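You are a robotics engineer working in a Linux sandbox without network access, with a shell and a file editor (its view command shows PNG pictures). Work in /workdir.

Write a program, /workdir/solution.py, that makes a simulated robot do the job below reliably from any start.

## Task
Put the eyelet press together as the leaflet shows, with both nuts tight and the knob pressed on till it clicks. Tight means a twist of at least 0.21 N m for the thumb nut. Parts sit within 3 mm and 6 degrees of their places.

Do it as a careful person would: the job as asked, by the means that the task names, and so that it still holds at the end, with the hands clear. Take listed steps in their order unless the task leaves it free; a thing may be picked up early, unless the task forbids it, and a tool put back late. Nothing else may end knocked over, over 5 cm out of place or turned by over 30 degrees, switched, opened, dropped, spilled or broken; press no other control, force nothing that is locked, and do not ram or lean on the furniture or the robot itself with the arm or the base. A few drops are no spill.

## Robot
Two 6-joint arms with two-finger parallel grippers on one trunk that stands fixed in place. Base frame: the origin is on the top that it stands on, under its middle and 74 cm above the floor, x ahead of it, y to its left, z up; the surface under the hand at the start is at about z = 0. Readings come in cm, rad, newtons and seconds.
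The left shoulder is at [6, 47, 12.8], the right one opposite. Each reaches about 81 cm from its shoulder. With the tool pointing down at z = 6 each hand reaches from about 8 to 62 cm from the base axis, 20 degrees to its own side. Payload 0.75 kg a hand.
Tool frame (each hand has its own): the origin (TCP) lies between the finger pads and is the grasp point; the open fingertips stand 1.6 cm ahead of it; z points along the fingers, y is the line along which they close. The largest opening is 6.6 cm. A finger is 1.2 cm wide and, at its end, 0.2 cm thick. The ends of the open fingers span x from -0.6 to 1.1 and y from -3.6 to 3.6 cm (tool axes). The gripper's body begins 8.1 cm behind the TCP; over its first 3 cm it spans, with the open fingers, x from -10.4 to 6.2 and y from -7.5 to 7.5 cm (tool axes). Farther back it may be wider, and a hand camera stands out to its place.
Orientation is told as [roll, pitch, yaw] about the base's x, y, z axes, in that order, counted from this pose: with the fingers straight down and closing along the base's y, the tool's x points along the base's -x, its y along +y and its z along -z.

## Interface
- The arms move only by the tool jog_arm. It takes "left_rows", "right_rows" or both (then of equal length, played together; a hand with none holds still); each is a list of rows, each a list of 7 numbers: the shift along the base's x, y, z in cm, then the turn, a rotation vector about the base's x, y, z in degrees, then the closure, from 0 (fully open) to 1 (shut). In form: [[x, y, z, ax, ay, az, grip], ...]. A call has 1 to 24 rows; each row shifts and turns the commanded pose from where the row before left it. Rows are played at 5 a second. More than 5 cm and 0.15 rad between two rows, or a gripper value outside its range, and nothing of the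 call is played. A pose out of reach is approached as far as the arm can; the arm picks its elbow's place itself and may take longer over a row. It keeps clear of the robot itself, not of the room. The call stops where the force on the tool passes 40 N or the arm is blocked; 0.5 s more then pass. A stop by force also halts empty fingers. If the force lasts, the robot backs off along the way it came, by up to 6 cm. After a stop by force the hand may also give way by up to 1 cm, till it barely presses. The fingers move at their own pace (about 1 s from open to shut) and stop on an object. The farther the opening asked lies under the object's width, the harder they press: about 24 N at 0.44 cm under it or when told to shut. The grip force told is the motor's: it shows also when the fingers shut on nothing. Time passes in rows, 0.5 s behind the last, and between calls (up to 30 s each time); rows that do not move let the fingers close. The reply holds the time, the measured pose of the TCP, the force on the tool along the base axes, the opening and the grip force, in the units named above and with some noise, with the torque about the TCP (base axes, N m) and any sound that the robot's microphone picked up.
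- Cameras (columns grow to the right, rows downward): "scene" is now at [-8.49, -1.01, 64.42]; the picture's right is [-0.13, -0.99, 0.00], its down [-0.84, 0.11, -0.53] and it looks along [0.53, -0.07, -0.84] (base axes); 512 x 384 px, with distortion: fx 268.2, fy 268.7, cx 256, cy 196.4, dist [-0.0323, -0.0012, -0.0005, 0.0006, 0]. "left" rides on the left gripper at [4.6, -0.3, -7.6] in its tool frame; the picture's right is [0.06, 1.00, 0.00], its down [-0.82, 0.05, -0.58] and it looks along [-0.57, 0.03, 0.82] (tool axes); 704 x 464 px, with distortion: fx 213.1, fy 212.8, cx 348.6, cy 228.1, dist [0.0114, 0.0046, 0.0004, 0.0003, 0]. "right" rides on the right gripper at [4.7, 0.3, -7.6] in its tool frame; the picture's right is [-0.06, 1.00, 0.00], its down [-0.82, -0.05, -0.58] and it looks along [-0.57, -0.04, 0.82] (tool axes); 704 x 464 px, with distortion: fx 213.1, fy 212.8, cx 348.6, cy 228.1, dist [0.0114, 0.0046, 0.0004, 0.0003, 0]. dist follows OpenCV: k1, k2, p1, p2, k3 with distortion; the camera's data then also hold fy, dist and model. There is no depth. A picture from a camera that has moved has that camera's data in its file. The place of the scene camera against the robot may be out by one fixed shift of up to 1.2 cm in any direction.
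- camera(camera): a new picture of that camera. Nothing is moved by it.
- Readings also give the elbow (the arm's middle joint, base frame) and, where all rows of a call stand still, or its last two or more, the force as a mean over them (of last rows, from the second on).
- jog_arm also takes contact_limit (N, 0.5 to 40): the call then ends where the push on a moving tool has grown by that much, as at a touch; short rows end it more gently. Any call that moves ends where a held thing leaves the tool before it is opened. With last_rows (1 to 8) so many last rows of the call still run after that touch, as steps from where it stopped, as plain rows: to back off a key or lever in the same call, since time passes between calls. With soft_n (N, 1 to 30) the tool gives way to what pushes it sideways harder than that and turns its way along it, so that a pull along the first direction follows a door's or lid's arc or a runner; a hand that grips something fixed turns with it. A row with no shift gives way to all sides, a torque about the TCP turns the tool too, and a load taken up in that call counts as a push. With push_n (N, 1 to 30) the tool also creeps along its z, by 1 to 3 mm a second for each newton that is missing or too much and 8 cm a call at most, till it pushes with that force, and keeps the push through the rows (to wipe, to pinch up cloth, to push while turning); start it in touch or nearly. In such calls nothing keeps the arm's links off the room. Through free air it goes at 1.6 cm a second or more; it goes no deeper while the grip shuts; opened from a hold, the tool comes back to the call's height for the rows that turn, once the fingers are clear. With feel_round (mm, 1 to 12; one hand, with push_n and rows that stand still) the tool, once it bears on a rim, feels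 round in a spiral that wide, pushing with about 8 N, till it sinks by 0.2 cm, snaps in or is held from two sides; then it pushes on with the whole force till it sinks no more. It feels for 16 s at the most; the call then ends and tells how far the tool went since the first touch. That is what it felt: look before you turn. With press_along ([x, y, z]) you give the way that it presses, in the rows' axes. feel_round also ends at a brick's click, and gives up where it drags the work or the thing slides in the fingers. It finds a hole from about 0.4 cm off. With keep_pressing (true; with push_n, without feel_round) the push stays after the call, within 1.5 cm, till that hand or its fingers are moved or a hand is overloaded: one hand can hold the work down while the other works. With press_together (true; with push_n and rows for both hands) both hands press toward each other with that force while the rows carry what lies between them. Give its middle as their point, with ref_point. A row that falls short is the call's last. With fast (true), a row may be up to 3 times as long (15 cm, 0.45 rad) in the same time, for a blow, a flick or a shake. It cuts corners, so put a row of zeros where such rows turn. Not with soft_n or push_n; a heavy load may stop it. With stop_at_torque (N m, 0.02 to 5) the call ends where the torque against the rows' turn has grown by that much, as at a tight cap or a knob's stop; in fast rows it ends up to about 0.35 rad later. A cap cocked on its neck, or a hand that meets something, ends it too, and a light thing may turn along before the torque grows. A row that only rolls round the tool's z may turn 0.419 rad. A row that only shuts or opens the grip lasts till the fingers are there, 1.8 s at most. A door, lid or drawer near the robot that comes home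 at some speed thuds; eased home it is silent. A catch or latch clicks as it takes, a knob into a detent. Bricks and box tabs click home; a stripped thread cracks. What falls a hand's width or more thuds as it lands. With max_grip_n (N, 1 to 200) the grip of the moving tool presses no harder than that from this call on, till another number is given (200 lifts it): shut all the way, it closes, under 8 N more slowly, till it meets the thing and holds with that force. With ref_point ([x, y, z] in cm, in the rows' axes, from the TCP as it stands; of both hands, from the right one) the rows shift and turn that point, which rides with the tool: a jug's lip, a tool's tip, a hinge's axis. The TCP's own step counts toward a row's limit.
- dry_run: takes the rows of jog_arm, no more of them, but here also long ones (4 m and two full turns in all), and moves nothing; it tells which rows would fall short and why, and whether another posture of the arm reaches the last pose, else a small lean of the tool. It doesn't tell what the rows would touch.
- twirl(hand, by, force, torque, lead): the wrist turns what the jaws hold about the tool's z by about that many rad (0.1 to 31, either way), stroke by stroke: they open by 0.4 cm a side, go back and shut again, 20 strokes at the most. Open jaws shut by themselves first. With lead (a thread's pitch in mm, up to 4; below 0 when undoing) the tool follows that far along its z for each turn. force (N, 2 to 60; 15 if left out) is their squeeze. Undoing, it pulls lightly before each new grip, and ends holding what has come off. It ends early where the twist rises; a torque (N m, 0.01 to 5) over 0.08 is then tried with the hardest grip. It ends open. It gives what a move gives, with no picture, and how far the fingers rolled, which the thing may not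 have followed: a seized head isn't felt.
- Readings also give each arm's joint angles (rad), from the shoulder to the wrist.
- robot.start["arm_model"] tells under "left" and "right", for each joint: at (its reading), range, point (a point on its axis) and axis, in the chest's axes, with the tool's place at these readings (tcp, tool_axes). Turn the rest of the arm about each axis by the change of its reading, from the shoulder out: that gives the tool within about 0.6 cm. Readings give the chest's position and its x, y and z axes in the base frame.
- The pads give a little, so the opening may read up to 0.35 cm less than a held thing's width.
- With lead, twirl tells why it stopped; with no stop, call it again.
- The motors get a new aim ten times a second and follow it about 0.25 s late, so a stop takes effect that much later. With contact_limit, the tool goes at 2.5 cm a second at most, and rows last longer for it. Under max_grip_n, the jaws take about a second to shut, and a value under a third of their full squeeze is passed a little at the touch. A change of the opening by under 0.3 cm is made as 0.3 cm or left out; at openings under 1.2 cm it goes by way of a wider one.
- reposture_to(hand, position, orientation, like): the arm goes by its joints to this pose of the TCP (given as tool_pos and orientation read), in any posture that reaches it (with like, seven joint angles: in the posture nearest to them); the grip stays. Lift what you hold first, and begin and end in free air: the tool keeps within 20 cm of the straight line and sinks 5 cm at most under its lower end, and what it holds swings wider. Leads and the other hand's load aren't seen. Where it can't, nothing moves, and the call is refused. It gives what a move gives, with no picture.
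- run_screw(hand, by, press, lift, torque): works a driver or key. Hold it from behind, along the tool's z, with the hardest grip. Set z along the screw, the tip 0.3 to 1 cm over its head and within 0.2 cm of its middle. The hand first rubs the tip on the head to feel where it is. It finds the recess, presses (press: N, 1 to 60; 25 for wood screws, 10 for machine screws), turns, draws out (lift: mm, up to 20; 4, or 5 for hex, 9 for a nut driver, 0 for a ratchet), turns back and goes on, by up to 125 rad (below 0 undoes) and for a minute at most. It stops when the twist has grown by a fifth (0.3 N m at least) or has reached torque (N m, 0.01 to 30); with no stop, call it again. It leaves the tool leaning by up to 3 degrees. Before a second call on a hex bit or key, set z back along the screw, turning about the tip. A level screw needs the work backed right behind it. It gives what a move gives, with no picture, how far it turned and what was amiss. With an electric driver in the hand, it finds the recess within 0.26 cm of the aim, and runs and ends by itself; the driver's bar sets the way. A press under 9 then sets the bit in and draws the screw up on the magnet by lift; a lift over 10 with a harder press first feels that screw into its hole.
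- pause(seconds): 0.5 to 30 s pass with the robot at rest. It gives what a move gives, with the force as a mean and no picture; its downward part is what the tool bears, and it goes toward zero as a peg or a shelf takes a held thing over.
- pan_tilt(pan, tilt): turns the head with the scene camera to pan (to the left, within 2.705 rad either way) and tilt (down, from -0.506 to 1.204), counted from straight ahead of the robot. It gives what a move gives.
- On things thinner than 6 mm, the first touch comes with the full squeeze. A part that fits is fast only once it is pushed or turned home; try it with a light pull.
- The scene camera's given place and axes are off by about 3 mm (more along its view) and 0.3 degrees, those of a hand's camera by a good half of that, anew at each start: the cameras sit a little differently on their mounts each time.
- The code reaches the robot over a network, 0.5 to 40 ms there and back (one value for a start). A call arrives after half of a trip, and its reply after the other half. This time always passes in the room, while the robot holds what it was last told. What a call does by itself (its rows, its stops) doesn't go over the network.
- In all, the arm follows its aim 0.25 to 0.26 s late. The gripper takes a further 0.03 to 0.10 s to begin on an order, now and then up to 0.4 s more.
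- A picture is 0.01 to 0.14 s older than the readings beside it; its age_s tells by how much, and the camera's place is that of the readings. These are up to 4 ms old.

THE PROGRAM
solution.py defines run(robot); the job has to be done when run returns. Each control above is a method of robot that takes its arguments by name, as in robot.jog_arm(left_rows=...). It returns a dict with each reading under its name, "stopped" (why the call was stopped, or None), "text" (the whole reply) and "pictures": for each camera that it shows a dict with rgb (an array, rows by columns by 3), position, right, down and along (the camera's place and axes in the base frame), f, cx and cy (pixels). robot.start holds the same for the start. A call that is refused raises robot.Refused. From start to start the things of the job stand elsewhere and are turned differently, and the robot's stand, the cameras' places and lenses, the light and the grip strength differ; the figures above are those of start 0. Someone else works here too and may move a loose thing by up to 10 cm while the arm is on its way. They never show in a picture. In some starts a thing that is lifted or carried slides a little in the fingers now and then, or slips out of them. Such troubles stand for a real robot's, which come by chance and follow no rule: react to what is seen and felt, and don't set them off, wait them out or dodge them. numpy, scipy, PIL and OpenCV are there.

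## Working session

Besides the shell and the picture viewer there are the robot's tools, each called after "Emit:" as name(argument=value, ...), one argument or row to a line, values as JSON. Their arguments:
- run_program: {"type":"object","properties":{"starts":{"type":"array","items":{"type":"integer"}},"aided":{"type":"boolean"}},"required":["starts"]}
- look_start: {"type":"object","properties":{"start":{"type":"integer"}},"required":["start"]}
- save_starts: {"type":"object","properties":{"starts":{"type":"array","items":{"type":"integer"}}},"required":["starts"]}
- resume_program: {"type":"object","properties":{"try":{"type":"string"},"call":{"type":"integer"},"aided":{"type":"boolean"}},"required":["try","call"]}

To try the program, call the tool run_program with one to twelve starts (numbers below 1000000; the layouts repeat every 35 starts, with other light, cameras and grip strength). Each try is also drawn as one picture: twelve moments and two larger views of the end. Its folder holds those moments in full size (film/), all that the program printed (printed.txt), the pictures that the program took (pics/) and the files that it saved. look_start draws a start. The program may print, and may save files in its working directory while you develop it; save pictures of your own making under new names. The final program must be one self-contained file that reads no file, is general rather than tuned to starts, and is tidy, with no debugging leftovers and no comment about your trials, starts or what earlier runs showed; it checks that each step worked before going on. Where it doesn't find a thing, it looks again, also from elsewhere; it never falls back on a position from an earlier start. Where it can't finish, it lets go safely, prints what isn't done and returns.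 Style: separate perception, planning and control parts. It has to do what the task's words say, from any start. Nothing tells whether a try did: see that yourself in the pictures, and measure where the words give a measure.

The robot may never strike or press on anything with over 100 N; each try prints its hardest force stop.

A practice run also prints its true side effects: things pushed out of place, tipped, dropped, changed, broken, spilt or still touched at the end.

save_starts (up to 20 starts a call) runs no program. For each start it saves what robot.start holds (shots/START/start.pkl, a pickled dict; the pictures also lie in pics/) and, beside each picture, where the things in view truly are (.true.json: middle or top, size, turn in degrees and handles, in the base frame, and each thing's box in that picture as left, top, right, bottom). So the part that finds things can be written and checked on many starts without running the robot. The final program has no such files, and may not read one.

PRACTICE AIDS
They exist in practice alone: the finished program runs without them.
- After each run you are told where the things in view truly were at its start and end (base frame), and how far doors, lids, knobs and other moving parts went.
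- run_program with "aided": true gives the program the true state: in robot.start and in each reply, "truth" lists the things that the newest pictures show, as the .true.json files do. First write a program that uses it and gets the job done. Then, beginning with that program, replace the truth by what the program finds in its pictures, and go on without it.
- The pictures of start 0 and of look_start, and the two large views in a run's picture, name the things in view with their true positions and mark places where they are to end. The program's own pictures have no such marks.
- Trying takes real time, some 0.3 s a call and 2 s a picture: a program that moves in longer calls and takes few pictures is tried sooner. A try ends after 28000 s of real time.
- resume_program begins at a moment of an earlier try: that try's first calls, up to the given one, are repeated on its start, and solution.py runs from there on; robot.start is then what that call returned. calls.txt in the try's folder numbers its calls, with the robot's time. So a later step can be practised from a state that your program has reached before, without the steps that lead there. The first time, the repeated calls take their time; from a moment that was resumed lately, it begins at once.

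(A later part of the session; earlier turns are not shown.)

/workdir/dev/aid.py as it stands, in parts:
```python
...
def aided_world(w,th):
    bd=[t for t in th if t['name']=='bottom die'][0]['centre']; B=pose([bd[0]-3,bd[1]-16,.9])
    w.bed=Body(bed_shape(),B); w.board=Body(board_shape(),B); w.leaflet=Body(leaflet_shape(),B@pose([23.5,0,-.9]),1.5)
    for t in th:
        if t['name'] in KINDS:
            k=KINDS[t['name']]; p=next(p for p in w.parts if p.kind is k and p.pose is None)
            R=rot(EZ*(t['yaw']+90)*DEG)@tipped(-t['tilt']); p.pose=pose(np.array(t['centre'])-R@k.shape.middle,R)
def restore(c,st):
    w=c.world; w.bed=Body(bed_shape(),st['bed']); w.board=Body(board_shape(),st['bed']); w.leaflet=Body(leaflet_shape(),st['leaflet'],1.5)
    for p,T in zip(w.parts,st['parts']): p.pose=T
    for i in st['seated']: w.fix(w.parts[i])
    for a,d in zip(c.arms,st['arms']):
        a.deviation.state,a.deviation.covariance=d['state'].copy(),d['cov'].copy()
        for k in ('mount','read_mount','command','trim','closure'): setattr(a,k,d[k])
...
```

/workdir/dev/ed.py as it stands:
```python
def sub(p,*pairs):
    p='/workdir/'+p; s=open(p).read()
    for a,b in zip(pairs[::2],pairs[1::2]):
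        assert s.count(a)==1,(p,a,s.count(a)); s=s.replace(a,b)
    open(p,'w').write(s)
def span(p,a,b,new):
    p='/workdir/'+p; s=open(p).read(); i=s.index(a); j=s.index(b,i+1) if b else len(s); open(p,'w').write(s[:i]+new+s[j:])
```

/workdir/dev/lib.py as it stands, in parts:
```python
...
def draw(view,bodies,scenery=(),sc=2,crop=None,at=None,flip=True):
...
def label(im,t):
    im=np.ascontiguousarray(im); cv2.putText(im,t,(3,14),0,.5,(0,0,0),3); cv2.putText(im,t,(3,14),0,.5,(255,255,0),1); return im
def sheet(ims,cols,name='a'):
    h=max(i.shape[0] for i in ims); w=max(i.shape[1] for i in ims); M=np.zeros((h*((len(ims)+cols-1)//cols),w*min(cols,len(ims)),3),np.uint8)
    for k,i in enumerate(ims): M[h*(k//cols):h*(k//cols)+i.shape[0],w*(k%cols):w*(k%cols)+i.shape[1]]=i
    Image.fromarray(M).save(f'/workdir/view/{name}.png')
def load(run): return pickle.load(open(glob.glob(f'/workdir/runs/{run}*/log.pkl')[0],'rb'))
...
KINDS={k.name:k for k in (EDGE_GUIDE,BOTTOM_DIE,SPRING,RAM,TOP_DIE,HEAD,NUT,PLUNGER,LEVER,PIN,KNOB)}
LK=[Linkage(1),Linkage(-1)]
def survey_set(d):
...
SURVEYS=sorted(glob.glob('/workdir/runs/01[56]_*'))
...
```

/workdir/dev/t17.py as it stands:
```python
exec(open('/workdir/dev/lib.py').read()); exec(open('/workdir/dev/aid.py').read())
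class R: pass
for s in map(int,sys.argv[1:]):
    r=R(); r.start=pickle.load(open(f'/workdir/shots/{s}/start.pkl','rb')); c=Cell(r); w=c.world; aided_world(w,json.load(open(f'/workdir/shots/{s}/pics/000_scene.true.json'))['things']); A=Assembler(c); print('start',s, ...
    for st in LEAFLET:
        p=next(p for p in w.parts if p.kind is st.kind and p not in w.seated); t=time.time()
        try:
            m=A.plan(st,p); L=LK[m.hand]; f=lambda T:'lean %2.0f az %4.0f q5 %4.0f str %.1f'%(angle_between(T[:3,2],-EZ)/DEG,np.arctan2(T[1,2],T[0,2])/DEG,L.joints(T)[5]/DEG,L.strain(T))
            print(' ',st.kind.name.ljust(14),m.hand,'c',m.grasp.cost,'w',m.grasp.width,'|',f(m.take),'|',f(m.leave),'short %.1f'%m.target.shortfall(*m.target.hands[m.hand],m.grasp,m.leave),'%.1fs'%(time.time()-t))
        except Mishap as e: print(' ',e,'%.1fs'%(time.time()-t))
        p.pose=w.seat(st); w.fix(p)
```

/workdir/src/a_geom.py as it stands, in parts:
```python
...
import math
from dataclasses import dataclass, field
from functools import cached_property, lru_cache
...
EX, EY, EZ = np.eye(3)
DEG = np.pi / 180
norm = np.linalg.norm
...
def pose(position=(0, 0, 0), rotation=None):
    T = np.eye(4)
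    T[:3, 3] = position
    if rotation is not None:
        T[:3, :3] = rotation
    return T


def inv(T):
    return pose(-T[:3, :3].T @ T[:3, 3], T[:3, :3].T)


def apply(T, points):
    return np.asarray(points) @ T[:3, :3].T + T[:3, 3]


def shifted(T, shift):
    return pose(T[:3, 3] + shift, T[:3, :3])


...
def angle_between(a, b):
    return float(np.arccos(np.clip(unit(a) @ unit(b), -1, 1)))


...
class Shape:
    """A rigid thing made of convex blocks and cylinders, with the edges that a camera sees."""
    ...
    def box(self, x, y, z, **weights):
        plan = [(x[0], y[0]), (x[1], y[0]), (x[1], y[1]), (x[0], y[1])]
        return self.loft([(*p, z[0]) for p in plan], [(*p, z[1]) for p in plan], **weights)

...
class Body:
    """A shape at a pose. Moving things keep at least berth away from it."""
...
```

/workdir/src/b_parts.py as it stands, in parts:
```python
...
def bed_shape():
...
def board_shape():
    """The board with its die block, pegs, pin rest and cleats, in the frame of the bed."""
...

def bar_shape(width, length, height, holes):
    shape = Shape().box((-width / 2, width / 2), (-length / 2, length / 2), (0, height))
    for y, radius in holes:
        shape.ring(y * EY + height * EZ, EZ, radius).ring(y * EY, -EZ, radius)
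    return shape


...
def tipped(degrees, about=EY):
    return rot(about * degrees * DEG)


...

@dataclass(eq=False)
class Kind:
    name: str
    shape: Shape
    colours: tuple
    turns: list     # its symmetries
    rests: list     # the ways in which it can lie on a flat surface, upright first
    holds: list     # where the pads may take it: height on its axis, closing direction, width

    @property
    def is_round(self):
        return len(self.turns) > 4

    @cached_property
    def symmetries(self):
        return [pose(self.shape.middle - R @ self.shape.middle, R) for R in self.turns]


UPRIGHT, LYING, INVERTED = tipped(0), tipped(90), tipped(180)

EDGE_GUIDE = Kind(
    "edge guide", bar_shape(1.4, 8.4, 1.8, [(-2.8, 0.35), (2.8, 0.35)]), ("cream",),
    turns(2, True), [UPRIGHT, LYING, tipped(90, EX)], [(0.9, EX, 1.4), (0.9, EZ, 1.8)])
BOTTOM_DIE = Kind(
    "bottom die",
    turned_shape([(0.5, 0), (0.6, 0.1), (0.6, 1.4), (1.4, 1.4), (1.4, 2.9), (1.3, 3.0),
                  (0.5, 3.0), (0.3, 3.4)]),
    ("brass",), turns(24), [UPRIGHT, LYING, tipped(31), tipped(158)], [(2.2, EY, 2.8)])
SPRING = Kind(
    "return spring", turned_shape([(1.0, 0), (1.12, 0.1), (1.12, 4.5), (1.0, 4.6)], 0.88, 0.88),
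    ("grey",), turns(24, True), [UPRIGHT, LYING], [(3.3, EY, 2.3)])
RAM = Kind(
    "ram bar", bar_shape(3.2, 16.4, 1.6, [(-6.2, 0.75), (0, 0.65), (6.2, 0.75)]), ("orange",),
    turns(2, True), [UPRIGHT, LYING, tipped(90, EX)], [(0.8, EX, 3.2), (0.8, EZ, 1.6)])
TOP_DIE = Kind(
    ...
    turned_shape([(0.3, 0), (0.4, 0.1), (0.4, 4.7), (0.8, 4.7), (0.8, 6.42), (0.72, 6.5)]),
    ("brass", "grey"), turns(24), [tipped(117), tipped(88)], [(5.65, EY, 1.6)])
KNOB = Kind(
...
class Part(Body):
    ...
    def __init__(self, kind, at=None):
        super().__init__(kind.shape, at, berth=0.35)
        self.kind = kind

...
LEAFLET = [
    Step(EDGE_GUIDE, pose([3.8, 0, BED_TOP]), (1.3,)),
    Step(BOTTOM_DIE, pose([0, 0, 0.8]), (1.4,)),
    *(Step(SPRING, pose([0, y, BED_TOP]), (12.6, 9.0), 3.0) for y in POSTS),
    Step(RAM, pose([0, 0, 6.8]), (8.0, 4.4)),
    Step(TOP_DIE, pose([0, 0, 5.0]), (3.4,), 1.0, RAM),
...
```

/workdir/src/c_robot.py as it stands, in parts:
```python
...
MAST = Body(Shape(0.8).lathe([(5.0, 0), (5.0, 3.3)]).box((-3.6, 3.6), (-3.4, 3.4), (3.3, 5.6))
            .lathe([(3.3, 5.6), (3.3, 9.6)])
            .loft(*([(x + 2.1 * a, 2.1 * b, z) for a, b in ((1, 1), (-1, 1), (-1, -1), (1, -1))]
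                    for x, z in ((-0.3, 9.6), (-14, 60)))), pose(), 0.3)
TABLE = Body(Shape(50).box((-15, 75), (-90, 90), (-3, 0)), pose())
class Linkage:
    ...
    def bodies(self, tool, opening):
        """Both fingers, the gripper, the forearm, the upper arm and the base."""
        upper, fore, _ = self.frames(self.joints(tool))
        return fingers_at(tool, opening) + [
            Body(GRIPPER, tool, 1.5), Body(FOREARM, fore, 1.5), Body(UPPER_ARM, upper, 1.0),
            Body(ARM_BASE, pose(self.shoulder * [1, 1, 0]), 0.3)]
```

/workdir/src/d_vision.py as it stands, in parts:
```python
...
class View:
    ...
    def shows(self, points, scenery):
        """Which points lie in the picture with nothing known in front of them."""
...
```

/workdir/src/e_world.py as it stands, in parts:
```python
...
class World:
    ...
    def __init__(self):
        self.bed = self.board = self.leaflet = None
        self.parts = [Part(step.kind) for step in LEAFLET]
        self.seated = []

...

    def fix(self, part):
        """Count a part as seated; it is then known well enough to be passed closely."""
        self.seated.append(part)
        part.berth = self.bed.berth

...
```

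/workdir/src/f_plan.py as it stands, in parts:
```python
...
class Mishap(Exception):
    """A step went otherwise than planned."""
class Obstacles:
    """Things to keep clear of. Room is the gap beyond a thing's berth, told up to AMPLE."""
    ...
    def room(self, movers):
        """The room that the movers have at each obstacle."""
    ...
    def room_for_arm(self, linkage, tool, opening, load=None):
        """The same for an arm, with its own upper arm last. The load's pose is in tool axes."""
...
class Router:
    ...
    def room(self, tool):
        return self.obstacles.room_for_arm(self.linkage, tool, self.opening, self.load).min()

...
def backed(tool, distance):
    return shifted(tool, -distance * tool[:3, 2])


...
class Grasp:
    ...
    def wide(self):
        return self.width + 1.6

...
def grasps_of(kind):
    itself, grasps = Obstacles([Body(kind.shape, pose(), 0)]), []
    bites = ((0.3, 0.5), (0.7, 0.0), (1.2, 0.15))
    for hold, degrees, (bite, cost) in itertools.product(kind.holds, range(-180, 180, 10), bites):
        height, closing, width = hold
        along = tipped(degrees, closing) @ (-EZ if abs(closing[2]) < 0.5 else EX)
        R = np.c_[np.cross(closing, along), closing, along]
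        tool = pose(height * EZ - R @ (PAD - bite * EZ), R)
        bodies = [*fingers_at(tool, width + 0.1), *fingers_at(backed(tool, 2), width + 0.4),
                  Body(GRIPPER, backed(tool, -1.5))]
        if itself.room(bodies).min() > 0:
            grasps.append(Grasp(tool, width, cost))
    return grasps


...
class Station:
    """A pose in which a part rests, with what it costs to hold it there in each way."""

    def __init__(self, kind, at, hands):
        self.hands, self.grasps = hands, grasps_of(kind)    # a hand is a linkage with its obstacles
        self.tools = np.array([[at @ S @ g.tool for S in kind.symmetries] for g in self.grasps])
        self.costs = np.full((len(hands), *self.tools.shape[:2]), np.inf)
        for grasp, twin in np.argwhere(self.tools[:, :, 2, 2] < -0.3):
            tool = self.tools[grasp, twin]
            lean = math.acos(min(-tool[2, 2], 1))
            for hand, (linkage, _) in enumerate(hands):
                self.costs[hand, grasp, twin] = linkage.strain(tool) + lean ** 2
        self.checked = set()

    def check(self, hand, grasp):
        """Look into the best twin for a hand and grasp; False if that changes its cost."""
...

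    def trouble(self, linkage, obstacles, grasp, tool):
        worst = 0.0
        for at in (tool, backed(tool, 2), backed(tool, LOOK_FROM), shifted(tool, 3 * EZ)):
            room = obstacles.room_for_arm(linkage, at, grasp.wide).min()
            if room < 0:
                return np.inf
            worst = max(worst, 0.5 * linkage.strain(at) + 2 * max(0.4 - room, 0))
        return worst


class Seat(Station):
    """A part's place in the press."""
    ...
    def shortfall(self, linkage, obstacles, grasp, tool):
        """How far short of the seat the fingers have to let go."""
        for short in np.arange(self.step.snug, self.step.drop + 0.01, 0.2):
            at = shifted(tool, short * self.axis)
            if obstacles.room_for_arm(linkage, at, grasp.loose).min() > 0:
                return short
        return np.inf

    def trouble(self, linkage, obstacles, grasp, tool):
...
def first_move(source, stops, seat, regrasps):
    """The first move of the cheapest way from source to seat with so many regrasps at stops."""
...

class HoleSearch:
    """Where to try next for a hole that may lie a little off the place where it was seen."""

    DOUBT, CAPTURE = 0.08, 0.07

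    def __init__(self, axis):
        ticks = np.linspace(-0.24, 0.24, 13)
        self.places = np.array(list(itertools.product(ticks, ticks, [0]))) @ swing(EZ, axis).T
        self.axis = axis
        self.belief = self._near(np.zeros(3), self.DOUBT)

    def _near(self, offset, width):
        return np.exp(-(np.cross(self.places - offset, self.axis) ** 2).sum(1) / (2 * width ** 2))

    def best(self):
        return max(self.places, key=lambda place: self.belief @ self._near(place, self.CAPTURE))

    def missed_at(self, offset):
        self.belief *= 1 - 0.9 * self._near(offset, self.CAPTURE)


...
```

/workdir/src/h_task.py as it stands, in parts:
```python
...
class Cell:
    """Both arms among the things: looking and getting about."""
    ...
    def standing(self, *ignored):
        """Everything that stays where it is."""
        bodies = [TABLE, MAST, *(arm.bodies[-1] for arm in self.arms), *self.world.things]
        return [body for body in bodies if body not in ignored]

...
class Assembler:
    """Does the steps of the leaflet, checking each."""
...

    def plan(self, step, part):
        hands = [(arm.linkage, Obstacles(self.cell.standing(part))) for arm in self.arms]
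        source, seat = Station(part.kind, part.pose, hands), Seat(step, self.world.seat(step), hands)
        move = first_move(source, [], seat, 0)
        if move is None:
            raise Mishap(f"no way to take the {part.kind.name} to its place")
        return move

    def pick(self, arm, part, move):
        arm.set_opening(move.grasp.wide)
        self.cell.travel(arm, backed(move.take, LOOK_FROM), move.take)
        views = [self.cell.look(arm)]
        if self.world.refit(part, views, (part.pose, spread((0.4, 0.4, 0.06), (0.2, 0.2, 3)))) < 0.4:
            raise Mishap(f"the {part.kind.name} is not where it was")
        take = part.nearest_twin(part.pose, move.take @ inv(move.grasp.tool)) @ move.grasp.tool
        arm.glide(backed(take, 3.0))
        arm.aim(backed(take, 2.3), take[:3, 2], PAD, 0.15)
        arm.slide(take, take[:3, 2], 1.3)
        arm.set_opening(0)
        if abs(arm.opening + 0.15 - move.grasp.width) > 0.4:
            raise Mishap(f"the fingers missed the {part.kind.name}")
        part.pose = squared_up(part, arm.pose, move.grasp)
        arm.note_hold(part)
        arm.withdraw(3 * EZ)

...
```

View /workdir/view/a.png

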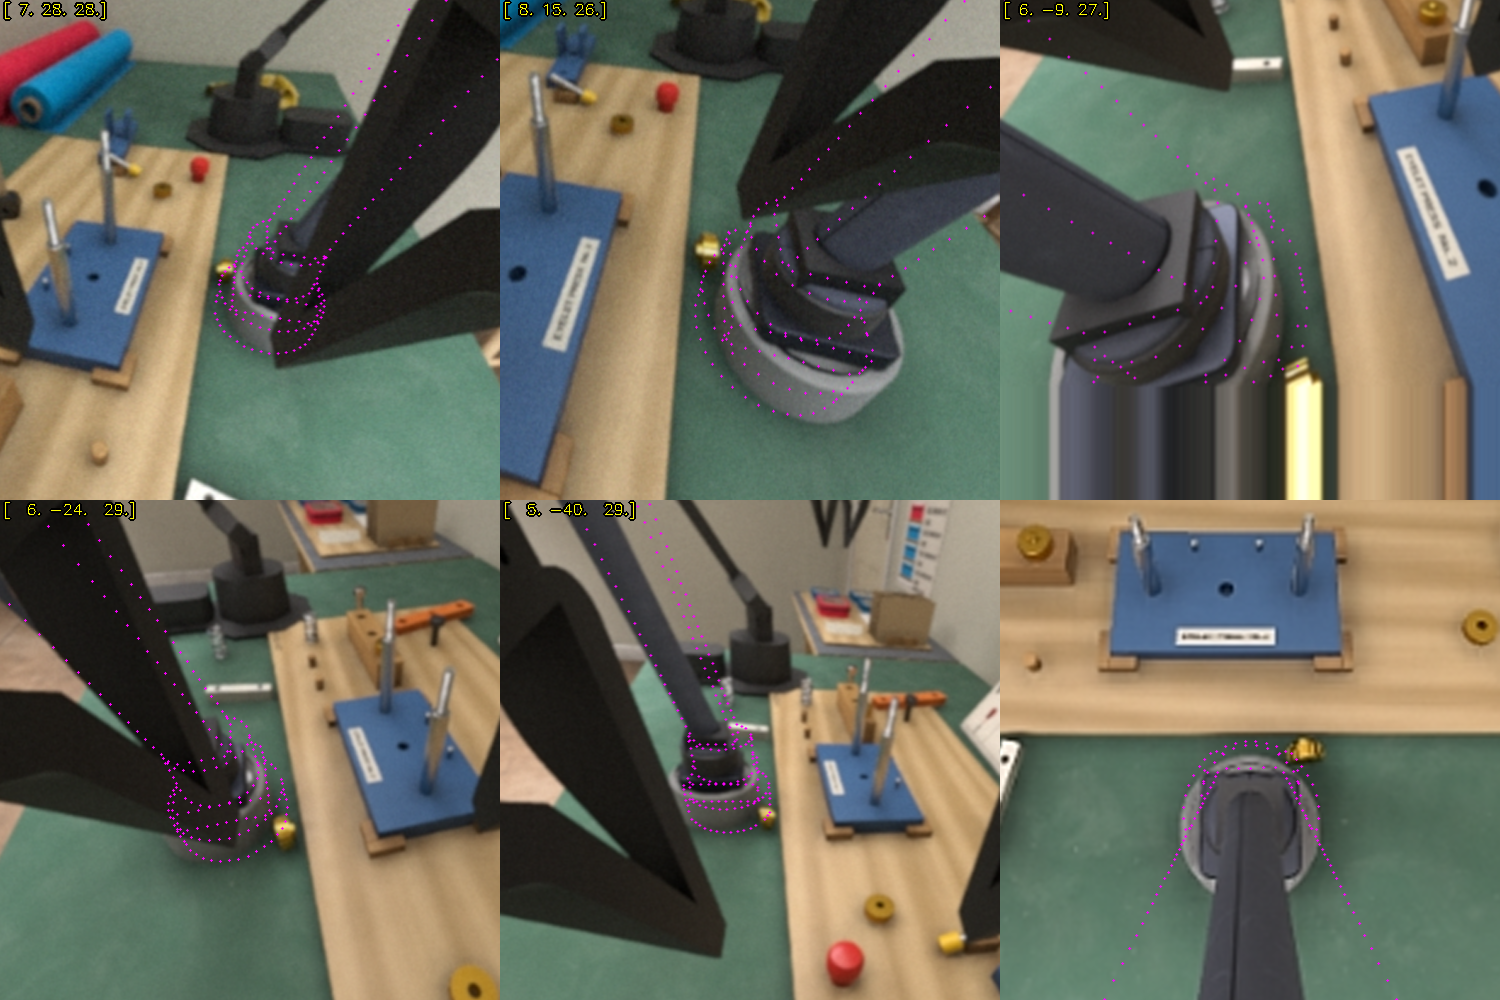

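```bash
cd /workdir && python3 - <<'E'
exec(open('dev/lib.py').read())
import collections
d=[d for d in SURVEYS if d.endswith('start31')][0]; print(survey_set(d)[1][:3,3])
D=collections.defaultdict(list); P=[]
for s in range(35):
    seen={}
    for cam in ('scene','left','right'):
        for t in json.load(open(f'/workdir/shots/{s}/pics/000_{cam}.true.json'))['things']: seen[(t['name'],tuple(t.get('centre') or t.get('top')))]=t
    bd=np.array([t for t in seen.values() if t['name']=='bottom die'][0]['centre'])-[3,16,0]
    for (n,c),t in seen.items():
        if n not in KINDS: D[n].append([*c,*t['size'],t.get('yaw',0),c[0]-bd[0],c[1]-bd[1]])
        else: P.append([*c[:2],c[0]-bd[0],c[1]-bd[1]])
for n,v in D.items(): v=np.array(v); print(n,len(v),v.min(0),v.max(0))
P=np.array(P); print(P.min(0),P.max(0))
ims=[cv2.imread(f'/workdir/shots/{s}/pics/000_scene.png')[...,::-1] for s in (1,5,12,26,30,33)]; sheet(ims,3)
E
```

```text
[17.71  2.08  0.9 ]
packing card 21 [52.5 69.8  6.4 16.  11.   0.2  0.  28.5 77.8] [57.5 82.   6.4 16.  11.   0.2  0.  28.5 85. ]
roll of pouch cloth 1 [  50.4  -75.     4.2    9.6   60.8    8.4 -180.    26.4  -72. ] [  50.4  -75.     4.2    9.6   60.8    8.4 -180.    26.4  -72. ]
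press bed 28 [ 19.   -8.    8.3  19.   11.   14.8 -90.    0.    0. ] [ 29.    2.    8.3  19.   11.   14.8 -90.    0.    0. ]
press kit board 27 [ 24.   -8.    2.5  76.   33.    4.9 -90.    5.    0. ] [ 34.    2.    2.5  76.   33.    4.9 -90.    5.    0. ]
press leaflet 27 [ 52.3  -8.   13.3  42.   19.3  26.5 -92.   32.7  -1.3] [ 63.1   8.6  13.3  42.   19.3  26.5 -88.   34.1   6.6]
[ -1.5 -50.7 -27.3 -47.7] [51.2 40.6 25.1 41.2]
```

View /workdir/view/a.png

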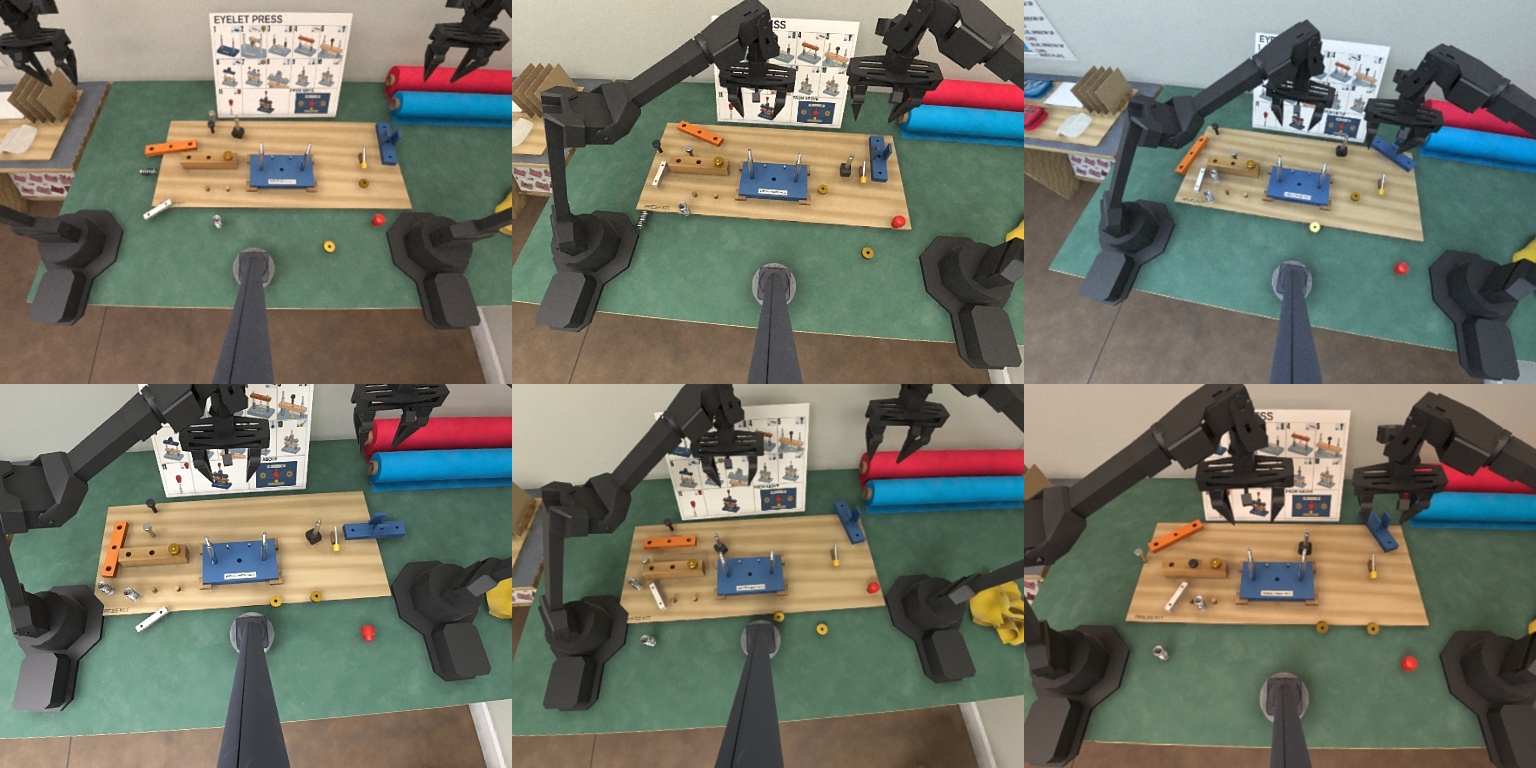

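```bash
cd /workdir && python3 - <<'E'
exec(open('dev/ed.py').read())
sub('src/a_geom.py','import dataclass, field','import dataclass')
sub('src/b_parts.py','''def bar_shape(''','''def surroundings_shape():
    """What lies beyond the surveyed part of the bench, in the frame of the bed."""
    shape = Shape(2).box((42, 50), (-90, 90), (0, 60), weight=0)
    for side in (-1, 1):
        shape.box((-30, 42), (side * 64, side * 90), (0, 12), weight=0)
        shape.box((21, 42), (side * 41, side * 64), (0, 8), weight=0)
    return shape


def bar_shape(''',
'''        return [pose(self.shape.middle - R @ self.shape.middle, R) for R in self.turns]
''','''        return [pose(self.shape.middle - R @ self.shape.middle, R) for R in self.turns]

    def attitudes(self, rest, degrees):
        """The different rotations that a way of resting allows, so many degrees apart."""
        found = []
        for yaw in range(0, 360, degrees):
            R = tipped(yaw, EZ) @ rest
            if not any(np.abs(R @ self.turns - known).max((1, 2)).min() < 1e-6 for known in found):
                found.append(R)
        return found

    def resting(self, rotation, spot):
        """The pose in which it rests, so rotated, with its middle over a spot of a flat surface."""
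        x, y, _ = rotation @ self.shape.middle
        return pose(spot - [x, y, (self.shape.corners @ rotation[2]).min()], rotation)
''')
sub('src/f_plan.py','''    def __init__(self, kind, at, hands):
        self.hands, self.grasps = hands, grasps_of(kind)    # a hand is a linkage with its obstacles
''','''    def __init__(self, kind, at, hands, grasps=None):
        self.pose, self.grasps = at, grasps or grasps_of(kind)
        self.hands = hands      # for each hand its linkage and its obstacles
''',
'''@dataclass(eq=False)
class Move:''','''def free_places(kind, rests, bed, obstacles):
    """Poses in which a part can be set down on the board, clear of everything else."""
    places = []
    for x, y in itertools.product((-8, 2, 12), (-31, -22, -14, -6, 6, 14, 22, 31)):
        for rotation in (R for rest in rests for R in kind.attitudes(rest, 45)):
            at = kind.resting(rotation, apply(bed.pose, [x, y, 0]))
            if obstacles.room([Body(kind.shape, shifted(at, 0.8 * EZ))]).min() > 0.6:
                places.append(at)
    return places


@dataclass(eq=False)
class Move:''',
'''class HoleSearch:''','''def easiest_stop(stops, hand):
    """The best of some stations for a hand that can only keep its one grasp."""
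    while stops := [stop for stop in stops if stop.costs[hand].min() < np.inf]:
        stop = min(stops, key=lambda each: each.costs[hand].min())
        if stop.check(hand, 0):
            return stop
    return None


class HoleSearch:''')
sub('src/e_world.py','''        self.bed = self.board = self.leaflet = None
''','''        self.bed = self.board = self.leaflet = self.surroundings = None
''','''    def fix(self, part):''','''    def place_bed(self, at):
        self.bed, self.board = Body(bed_shape(), at), Body(board_shape(), at)
        self.surroundings = Body(surroundings_shape(), at)

    def fix(self, part):''')
sub('dev/aid.py',"w.bed=Body(bed_shape(),B); w.board=Body(board_shape(),B)","w.place_bed(B)","w.bed=Body(bed_shape(),st['bed']); w.board=Body(board_shape(),st['bed'])","w.place_bed(st['bed'])","B@pose([23.5,0,-.9]),1.5)","B@pose([23.5,0,-.9]),0.8)","st['leaflet'],1.5","st['leaflet'],0.8")
sub('dev/lib.py',"w.bed=Body(bed_shape(),st['bed']); w.board=Body(board_shape(),st['bed'])","w.place_bed(st['bed'])")
sub('src/h_task.py','''        bodies = [TABLE, MAST, *(arm.bodies[-1] for arm in self.arms), *self.world.things]
''','''        bodies = [TABLE, MAST, *(arm.bodies[-1] for arm in self.arms), self.world.surroundings,
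                  *self.world.things]
''')
span('src/h_task.py','    def plan(self','    def pick(','''    def hands(self, part):
        obstacles = Obstacles(self.cell.standing(part))
        return [(arm.linkage, obstacles) for arm in self.arms]

    def stops(self, part, rests, grasps=None):
        hands = self.hands(part)
        return [Station(part.kind, at, hands, grasps)
                for at in free_places(part.kind, rests, self.world.bed, hands[0][1])]

    def plan(self, step, part):
        """The next move: to the seat, or else to a stop where the part can be taken anew."""
        kind, hands = part.kind, self.hands(part)
        source, seat = Station(kind, part.pose, hands), Seat(step, self.world.seat(step), hands)
        for regrasps, rests in ((0, 0), (1, 1), (2, 2)):
            move = first_move(source, self.stops(part, kind.rests[:rests]), seat, regrasps)
            if move:
                return move
        raise Mishap(f"no way to take the {kind.name} to its place")

''')
sub('src/b_parts.py','[tipped(117), tipped(88)]','[tipped(86), INVERTED, tipped(117)]')
sub('dev/t17.py',"""    for st in LEAFLET:
        p=next(p for p in w.parts if p.kind is st.kind and p not in w.seated); t=time.time()
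        try:""","""    for st in LEAFLET:
      p=next(p for p in w.parts if p.kind is st.kind and p not in w.seated)
      for k in range(4 if st.kind.name.split()[-1] in os.environ.get('K',st.kind.name) else 0):
        t=time.time()
        try:""","""            print(' ',st.kind.name.ljust(14)""","""            if k or not isinstance(m.target,Seat) or os.environ.get('V'): print(' ',st.kind.name.ljust(14)""",
"""'short %.1f'%m.target.shortfall(*m.target.hands[m.hand],m.grasp,m.leave),'%.1fs'%(time.time()-t))
        except Mishap as e: print(' ',e,'%.1fs'%(time.time()-t))
        p.pose""","""apply(inv(w.bed.pose)@m.target.pose,p.shape.middle).round(),'%.1fs'%(time.time()-t))
            if isinstance(m.target,Seat): break
            p.pose=m.target.pose
        except Mishap as e: print(' ',e,'%.1fs'%(time.time()-t)); break
      p.pose""")
E
export OMP_NUM_THREADS=1; (K="guide bar nut plunger pin" timeout 550 python3 dev/t17.py 1 4 11 12 21 24 > /tmp/a.txt 2>&1 &  K="guide bar nut plunger pin" timeout 550 python3 dev/t17.py 26 29 30 31 34 10 > /tmp/b.txt 2>&1; wait); cat /tmp/a.txt /tmp/b.txt
```

```text
start 1 [29. -8.]
  no way to take the edge guide to its place 2.6s
  plunger        0 c 0.0 w 2.1 | lean 20 az  -38 q5    2 str 0.0 | lean 20 az  -75 q5    3 str 0.0 [-8.  6.  2.] 25.1s
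  plunger        1 c 0.5 w 2.1 | lean  0 az    0 q5  -63 str 0.1 | lean  0 az    0 q5   59 str 0.1 [ 0. -0. 12.] 15.2s
start 4 [24. -3.]
  plunger        0 c 0.5 w 2.1 | lean 23 az   -1 q5  126 str 0.4 | lean 60 az -105 q5  102 str 0.8 [12. -6.  2.] 27.5s
  plunger        1 c 0.0 w 2.1 | lean  0 az    0 q5    7 str 0.0 | lean  0 az    0 q5   68 str 0.1 [ 0. -0. 12.] 14.9s
start 11 [29.  2.]
  no way to take the ram bar to its place 1.5s
start 12 [29.  2.]
  no way to take the ram bar to its place 1.7s
start 21 [29.  2.]
  no way to take the edge guide to its place 2.7s
start 24 [29.  2.]
  no way to take the edge guide to its place 2.4s
start 26 [19.  2.]
start 29 [19.  2.]
  no way to take the edge guide to its place 2.1s
start 30 [19.  2.]
  ram bar        0 c 0.5 w 3.2 | lean 40 az  -90 q5  -55 str 0.4 | lean 40 az   90 q5   29 str 0.1 [12. 31.  1.] 1.1s
  ram bar        0 c 0.5 w 3.2 | lean  0 az    0 q5   60 str 0.1 | lean  0 az    0 q5   16 str 0.0 [0. 0. 8.] 0.2s
start 31 [19.  2.]
  no way to take the thumb nut to its place 20.4s
start 34 [29. -8.]
  no way to take the edge guide to its place 1.7s
  plunger        0 c 0.5 w 2.1 | lean 13 az  167 q5  -53 str 0.1 | lean 10 az   30 q5   71 str 0.1 [-8.  6.  2.] 27.8s
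  plunger        1 c 0.5 w 2.1 | lean  0 az    0 q5  -63 str 0.1 | lean  0 az    0 q5   59 str 0.1 [ 0. -0. 12.] 15.8s
start 10 [24.  2.]
  plunger        0 c 0.0 w 2.1 | lean 23 az   17 q5  -69 str 0.2 | lean 60 az   45 q5   25 str 0.1 [-8. 22.  2.] 27.5s
  plunger        0 c 0.0 w 2.1 | lean  0 az    0 q5   -6 str 0.0 | lean  0 az    0 q5  -68 str 0.1 [ 0. -0. 12.] 10.1s
```

```bash
cd /workdir && cat > dev/t31.py <<'E'
exec(open('/workdir/dev/lib.py').read()); exec(open('/workdir/dev/aid.py').read())
class R: pass
for a in sys.argv[1:]:
    s,i=map(int,a.split(':'))
    r=R(); r.start=pickle.load(open(f'/workdir/shots/{s}/start.pkl','rb')); c=Cell(r); w=c.world; aided_world(w,json.load(open(f'/workdir/shots/{s}/pics/000_scene.true.json'))['things']); A=Assembler(c)
    for st,p in list(zip(LEAFLET,w.parts))[:i]: p.pose=w.seat(st); w.fix(p)
    st,p=LEAFLET[i],w.parts[i]; H=A.hands(p); names=['table','mast','baseL','baseR','surr','bed','board','leaflet']+[b.kind.name for b in H[0][1].bodies[8:]]+['own']; print(a,st.kind.name,p.middle)
    for S in (Station(p.kind,p.pose,H),Seat(st,w.seat(st),H)):
        out=[]
        for h,g,t in np.argwhere(S.costs<np.inf):
            G=S.grasps[g]; T=S.tools[g,t]; rm=np.min([H[h][1].room_for_arm(LK[h],X,G.loose if isinstance(S,Seat) else G.wide) for X in (T,backed(T,2))],0)
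            out.append((rm.min(),names[rm.argmin()],int(h),G.width,G.cost,round(angle_between(T[:3,2],-EZ)/DEG),S.trouble(*H[h],G,T)))
        out.sort(key=lambda o:(o[-1],-o[0])); print('  ',type(S).__name__,len(out),'ok',sum(o[-1]<np.inf for o in out),' | '.join('%.2f %s h%d w%.1f c%.1f l%d %.1f'%o for o in out[:5]))
E
python3 dev/t31.py 1:0 21:0 24:0 29:0 34:0 11:4 12:4 31:7
```

```text
1:0 edge guide [16.2 27.4  1.5]
   Station 114 ok 0 -0.20 board h0 w1.4 c0.5 l16 inf | -0.20 board h0 w1.4 c0.5 l16 inf | -0.20 board h0 w1.4 c0.5 l16 inf | -0.20 board h0 w1.4 c0.5 l16 inf | -0.20 board h0 w1.4 c0.5 l42 inf
   Seat 228 ok 18 0.37 bed h1 w1.4 c0.5 l10 0.0 | 0.37 bed h1 w1.4 c0.5 l10 0.0 | 0.43 bed h1 w1.4 c0.5 l0 0.0 | 0.03 bed h1 w1.4 c0.0 l0 0.0 | 0.43 bed h1 w1.4 c0.5 l0 0.0
21:0 edge guide [29.1 32.9  1.8]
   Station 180 ok 0 -0.35 board h0 w1.4 c0.5 l40 inf | -0.35 board h0 w1.4 c0.5 l40 inf | -0.49 board h0 w1.4 c0.5 l40 inf | -0.49 board h0 w1.4 c0.5 l40 inf | -0.49 board h0 w1.4 c0.5 l30 inf
   Seat 216 ok 28 0.43 bed h0 w1.4 c0.5 l0 0.0 | 0.03 bed h0 w1.4 c0.0 l0 0.0 | 0.43 bed h0 w1.4 c0.5 l0 0.0 | 0.03 bed h0 w1.4 c0.0 l0 0.0 | 0.33 bed h1 w1.4 c0.5 l10 0.0
24:0 edge guide [21.3 20.9  1.8]
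   Station 190 ok 0 -0.01 board h0 w1.4 c0.5 l60 inf | -0.01 board h0 w1.4 c0.5 l60 inf | -0.08 board h0 w1.4 c0.5 l50 inf | -0.08 board h0 w1.4 c0.5 l50 inf | -0.11 board h0 w1.4 c0.5 l50 inf
   Seat 216 ok 28 0.43 bed h0 w1.4 c0.5 l0 0.0 | 0.03 bed h0 w1.4 c0.0 l0 0.0 | 0.43 bed h0 w1.4 c0.5 l0 0.0 | 0.03 bed h0 w1.4 c0.0 l0 0.0 | 0.33 bed h1 w1.4 c0.5 l10 0.0
29:0 edge guide [14.9 25.9  1.8]
   Station 88 ok 0 -0.39 board h0 w1.4 c0.5 l10 inf | -0.39 board h0 w1.4 c0.5 l10 inf | -0.41 board h0 w1.4 c0.5 l0 inf | -0.41 board h0 w1.4 c0.5 l0 inf | -0.42 board h0 w1.4 c0.5 l20 inf
   Seat 250 ok 32 0.43 bed h1 w1.4 c0.5 l0 0.0 | 0.03 bed h1 w1.4 c0.0 l0 0.0 | 0.03 bed h1 w1.4 c0.0 l0 0.0 | 0.43 bed h1 w1.4 c0.5 l0 0.0 | 0.37 bed h0 w1.4 c0.5 l10 0.0
34:0 edge guide [15.9 30.3  0.7]
   Station 170 ok 0 -0.26 board h0 w1.8 c0.5 l10 inf | -0.26 board h0 w1.8 c0.5 l10 inf | -0.29 board h0 w1.8 c0.5 l0 inf | -0.29 board h0 w1.8 c0.5 l0 inf | -0.29 board h0 w1.8 c0.5 l0 inf
   Seat 228 ok 18 0.37 bed h1 w1.4 c0.5 l10 0.0 | 0.37 bed h1 w1.4 c0.5 l10 0.0 | 0.43 bed h1 w1.4 c0.5 l0 0.0 | 0.03 bed h1 w1.4 c0.0 l0 0.0 | 0.43 bed h1 w1.4 c0.5 l0 0.0
11:4 ram bar [42.5 27.   1.7]
   Station 140 ok 0 -0.02 board h0 w3.2 c0.5 l50 inf | -0.02 board h0 w3.2 c0.5 l50 inf | -0.10 table h0 w3.2 c0.5 l50 inf | -0.10 table h0 w3.2 c0.5 l50 inf | -0.27 board h0 w3.2 c0.0 l50 inf
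   Seat 186 ok 48 0.53 bed h0 w3.2 c0.5 l10 0.0 | 0.53 bed h0 w3.2 c0.5 l10 0.0 | 0.13 bed h0 w3.2 c0.0 l10 0.0 | 0.13 bed h0 w3.2 c0.0 l10 0.0 | 0.65 bed h0 w3.2 c0.1 l0 0.1
12:4 ram bar [35.6 40.2  1.7]
   Station 140 ok 0 -0.28 board h0 w3.2 c0.5 l14 inf | -0.28 board h0 w3.2 c0.5 l14 inf | -0.28 board h0 w3.2 c0.5 l14 inf | -0.28 board h0 w3.2 c0.5 l14 inf | -0.35 board h0 w3.2 c0.5 l17 inf
   Seat 186 ok 48 0.53 bed h0 w3.2 c0.5 l10 0.0 | 0.53 bed h0 w3.2 c0.5 l10 0.0 | 0.13 bed h0 w3.2 c0.0 l10 0.0 | 0.13 bed h0 w3.2 c0.0 l10 0.0 | 0.65 bed h0 w3.2 c0.1 l0 0.1
31:7 thumb nut [ 5.9 -4.3  1.3]
   Station 1089 ok 0 -0.00 mast h0 w2.8 c0.5 l25 inf | -0.00 mast h1 w2.8 c0.5 l25 inf | -0.04 ram bar h1 w2.8 c0.5 l30 inf | -0.16 mast h1 w2.8 c0.0 l30 inf | -0.19 mast h0 w2.8 c0.5 l18 inf
   Seat 1308 ok 845 0.48 press head h0 w2.8 c0.5 l0 0.8 | 0.08 press head h0 w2.8 c0.0 l0 0.8 | -0.42 press head h0 w2.8 c0.1 l0 0.8 | -0.16 press head h1 w2.8 c0.5 l30 0.8 | -0.19 press head h1 w2.8 c0.0 l30 0.8
```

```bash
cd /workdir && python3 - <<'E'
exec(open('dev/ed.py').read())
sub('src/b_parts.py','''    holds: list     # where the pads may take it: height on its axis, closing direction, width
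''','''    holds: list     # where the pads may take it: height on its axis, closing direction, width
    asides: tuple = (0.0,)      # how far to the side of its axis they may do so
''','[(0.9, EX, 1.4), (0.9, EZ, 1.8)])','[(0.9, EX, 1.4), (0.9, EZ, 1.8)],\n    (0, -1.5, 1.5, -3, 3))',
'[(0.8, EX, 3.2), (0.8, EZ, 1.6)])','[(0.8, EX, 3.2), (0.8, EZ, 1.6)],\n    (0, -1.5, 1.5, -3, 3))')
sub('src/f_plan.py','''    for hold, degrees, (bite, cost) in itertools.product(kind.holds, range(-180, 180, 10), bites):
        height, closing, width = hold
''','''    for (height, closing, width), aside, degrees, (bite, cost) in itertools.product(
            kind.holds, kind.asides, range(-180, 180, 10), bites):
''','pose(height * EZ - R @','pose(height * EZ + aside * EY - R @','Grasp(tool, width, cost))','Grasp(tool, width, cost + 0.3 * aside ** 2))','self.width + 1.6','self.width + 1.1')
span('src/f_plan.py','        for short in np.arange(self.step.snug','    def trouble(self, linkage, obstacles, grasp, tool):\n        short','''        def clear(short):
            at = shifted(tool, short * self.axis)
            return obstacles.room_for_arm(linkage, at, grasp.loose).min() > 0

        shorts = np.arange(self.step.snug, self.step.drop + 0.01, 0.2)
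        return next(filter(clear, shorts)) if clear(shorts[-1]) else np.inf

''')
E
export OMP_NUM_THREADS=1; (timeout 570 python3 dev/t17.py $(seq 0 17) > /tmp/a.txt 2>&1 &  timeout 570 python3 dev/t17.py $(seq 18 34) > /tmp/b.txt 2>&1; wait); cat /tmp/a.txt /tmp/b.txt | tr '\n' '~' | sed 's/\]~start/] start/g' | tr '~' '\n'
```

```text
start 0 [24. -3.] start 1 [29. -8.]
  plunger        0 c 0.0 w 2.1 | lean 20 az  -38 q5    2 str 0.0 | lean 20 az  -75 q5    3 str 0.0 [-8.  6.  2.] 5.5s
  plunger        1 c 0.5 w 2.1 | lean  0 az    0 q5  -48 str 0.0 | lean  0 az    0 q5   59 str 0.1 [ 0. -0. 12.] 2.7s
start 2 [29.  2.] start 3 [29. -3.] start 4 [24. -3.]
  plunger        0 c 0.5 w 2.1 | lean 23 az   -1 q5  126 str 0.4 | lean 60 az -105 q5  102 str 0.8 [12. -6.  2.] 6.2s
  plunger        1 c 0.0 w 2.1 | lean  0 az    0 q5    7 str 0.0 | lean  0 az    0 q5   68 str 0.1 [ 0. -0. 12.] 2.1s
start 5 [29.  2.] start 6 [29. -8.]
  plunger        0 c 0.0 w 2.1 | lean 10 az  178 q5  -41 str 0.0 | lean 10 az   30 q5   71 str 0.1 [-8.  6.  2.] 6.1s
  plunger        1 c 0.5 w 2.1 | lean  0 az    0 q5  -48 str 0.0 | lean  0 az    0 q5   59 str 0.1 [ 0. -0. 12.] 3.1s
start 7 [29. -3.] start 8 [29.  2.] start 9 [29.  2.] start 10 [24.  2.]
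  plunger        0 c 0.0 w 2.1 | lean 23 az   17 q5  -69 str 0.2 | lean 60 az   45 q5   25 str 0.1 [-8. 22.  2.] 6.6s
  plunger        0 c 0.0 w 2.1 | lean  0 az    0 q5   -6 str 0.0 | lean  0 az    0 q5  -68 str 0.1 [ 0. -0. 12.] 1.7s
start 11 [29.  2.] start 12 [29.  2.]
  no way to take the ram bar to its place 7.3s
start 13 [29. -8.]
  plunger        0 c 0.0 w 2.1 | lean  6 az   37 q5   71 str 0.1 | lean 10 az   30 q5   71 str 0.1 [-8.  6.  2.] 5.7s
  plunger        1 c 0.5 w 2.1 | lean  0 az    0 q5  -48 str 0.0 | lean  0 az    0 q5   59 str 0.1 [ 0. -0. 12.] 2.5s
start 14 [29.  2.] start 15 [24.  2.] start 16 [24. -3.] start 17 [29. -3.] start 18 [29.  2.] start 19 [29.  2.] start 20 [29. -3.] start 21 [29.  2.] start 22 [24.  2.] start 23 [29.  2.] start 24 [29.  2.] start 25 [29. -3.] start 26 [19.  2.] start 27 [19.  2.] start 28 [29. -8.]
  plunger        0 c 0.0 w 2.1 | lean 10 az  153 q5   -5 str 0.0 | lean 10 az   30 q5   71 str 0.1 [-8.  6.  2.] 5.5s
  plunger        1 c 0.5 w 2.1 | lean  0 az    0 q5  -48 str 0.0 | lean  0 az    0 q5   59 str 0.1 [ 0. -0. 12.] 2.7s
start 29 [19.  2.] start 30 [19.  2.] start 31 [19.  2.]
  no way to take the thumb nut to its place 18.4s
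start 32 [29.  2.] start 33 [29.  2.] start 34 [29. -8.]
  no way to take the edge guide to its place 6.8s
  plunger        0 c 0.5 w 2.1 | lean 13 az  167 q5  -53 str 0.1 | lean 10 az   30 q5   71 str 0.1 [-8.  6.  2.] 5.3s
  plunger        1 c 0.5 w 2.1 | lean  0 az    0 q5  -48 str 0.0 | lean  0 az    0 q5   59 str 0.1 [ 0. -0. 12.] 2.3s
```

```bash
cd /workdir && python3 dev/t31.py 34:0 12:4 31:7; cat > dev/t30.py <<'E'
exec(open('/workdir/dev/lib.py').read())
ims=[]
for a in sys.argv[1:]:
    st,name=a.split(':')
    d=[d for d in SURVEYS if d.endswith('start'+st)][0]
    s,B,sc,views,truth=survey_set(d); c=[t[1] for t in truth if name in t[0].name][0]
    for v in sorted([v for v in views if v.shows(c[None],[])[0]],key=lambda v:norm(v.eye-c))[:3]:
        ims.append(label(draw(v,[Body(board_shape(),B)],[],3,(500,400),c),a))
sheet(ims,3)
E
python3 dev/t30.py 12:ram 34:edge
```

```text
34:0 edge guide [15.9 30.3  0.7]
   Station 862 ok 98 0.23 table h0 w1.8 c3.2 l0 0.4 | 0.23 table h0 w1.8 c3.2 l0 0.4 | 0.17 table h0 w1.8 c3.2 l10 0.5 | 0.17 table h0 w1.8 c3.2 l10 0.5 | 0.23 table h0 w1.8 c3.2 l0 0.6
   Seat 1080 ok 74 0.03 bed h1 w1.4 c0.7 l0 0.0 | 0.43 bed h1 w1.4 c1.2 l0 0.0 | 0.43 bed h1 w1.4 c1.2 l0 0.0 | 0.03 bed h1 w1.4 c0.7 l0 0.0 | 0.37 bed h1 w1.4 c0.5 l10 0.0
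12:4 ram bar [35.6 40.2  1.7]
   Station 652 ok 0 -0.22 board h0 w3.2 c0.5 l14 inf | -0.22 board h0 w3.2 c0.5 l14 inf | -0.22 board h0 w3.2 c0.5 l14 inf | -0.22 board h0 w3.2 c1.2 l14 inf | -0.22 board h0 w3.2 c1.2 l14 inf
   Seat 942 ok 384 0.85 bed h0 w3.2 c2.7 l0 0.0 | 0.65 bed h0 w3.2 c2.8 l0 0.0 | 0.85 bed h0 w3.2 c2.7 l0 0.0 | 0.65 bed h0 w3.2 c2.8 l0 0.0 | 1.25 bed h0 w3.2 c3.2 l0 0.0
31:7 thumb nut [ 5.9 -4.3  1.3]
   Station 1089 ok 0 0.07 mast h0 w2.8 c0.5 l25 inf | 0.07 mast h1 w2.8 c0.5 l25 inf | -0.04 ram bar h1 w2.8 c0.5 l30 inf | -0.06 mast h1 w2.8 c0.0 l30 inf | -0.16 mast h0 w2.8 c0.5 l18 inf
   Seat 1308 ok 845 0.48 press head h0 w2.8 c0.5 l0 0.8 | 0.08 press head h0 w2.8 c0.0 l0 0.8 | -0.42 press head h0 w2.8 c0.1 l0 0.8 | -0.16 press head h1 w2.8 c0.5 l30 0.8 | -0.19 press head h1 w2.8 c0.0 l30 0.8
```

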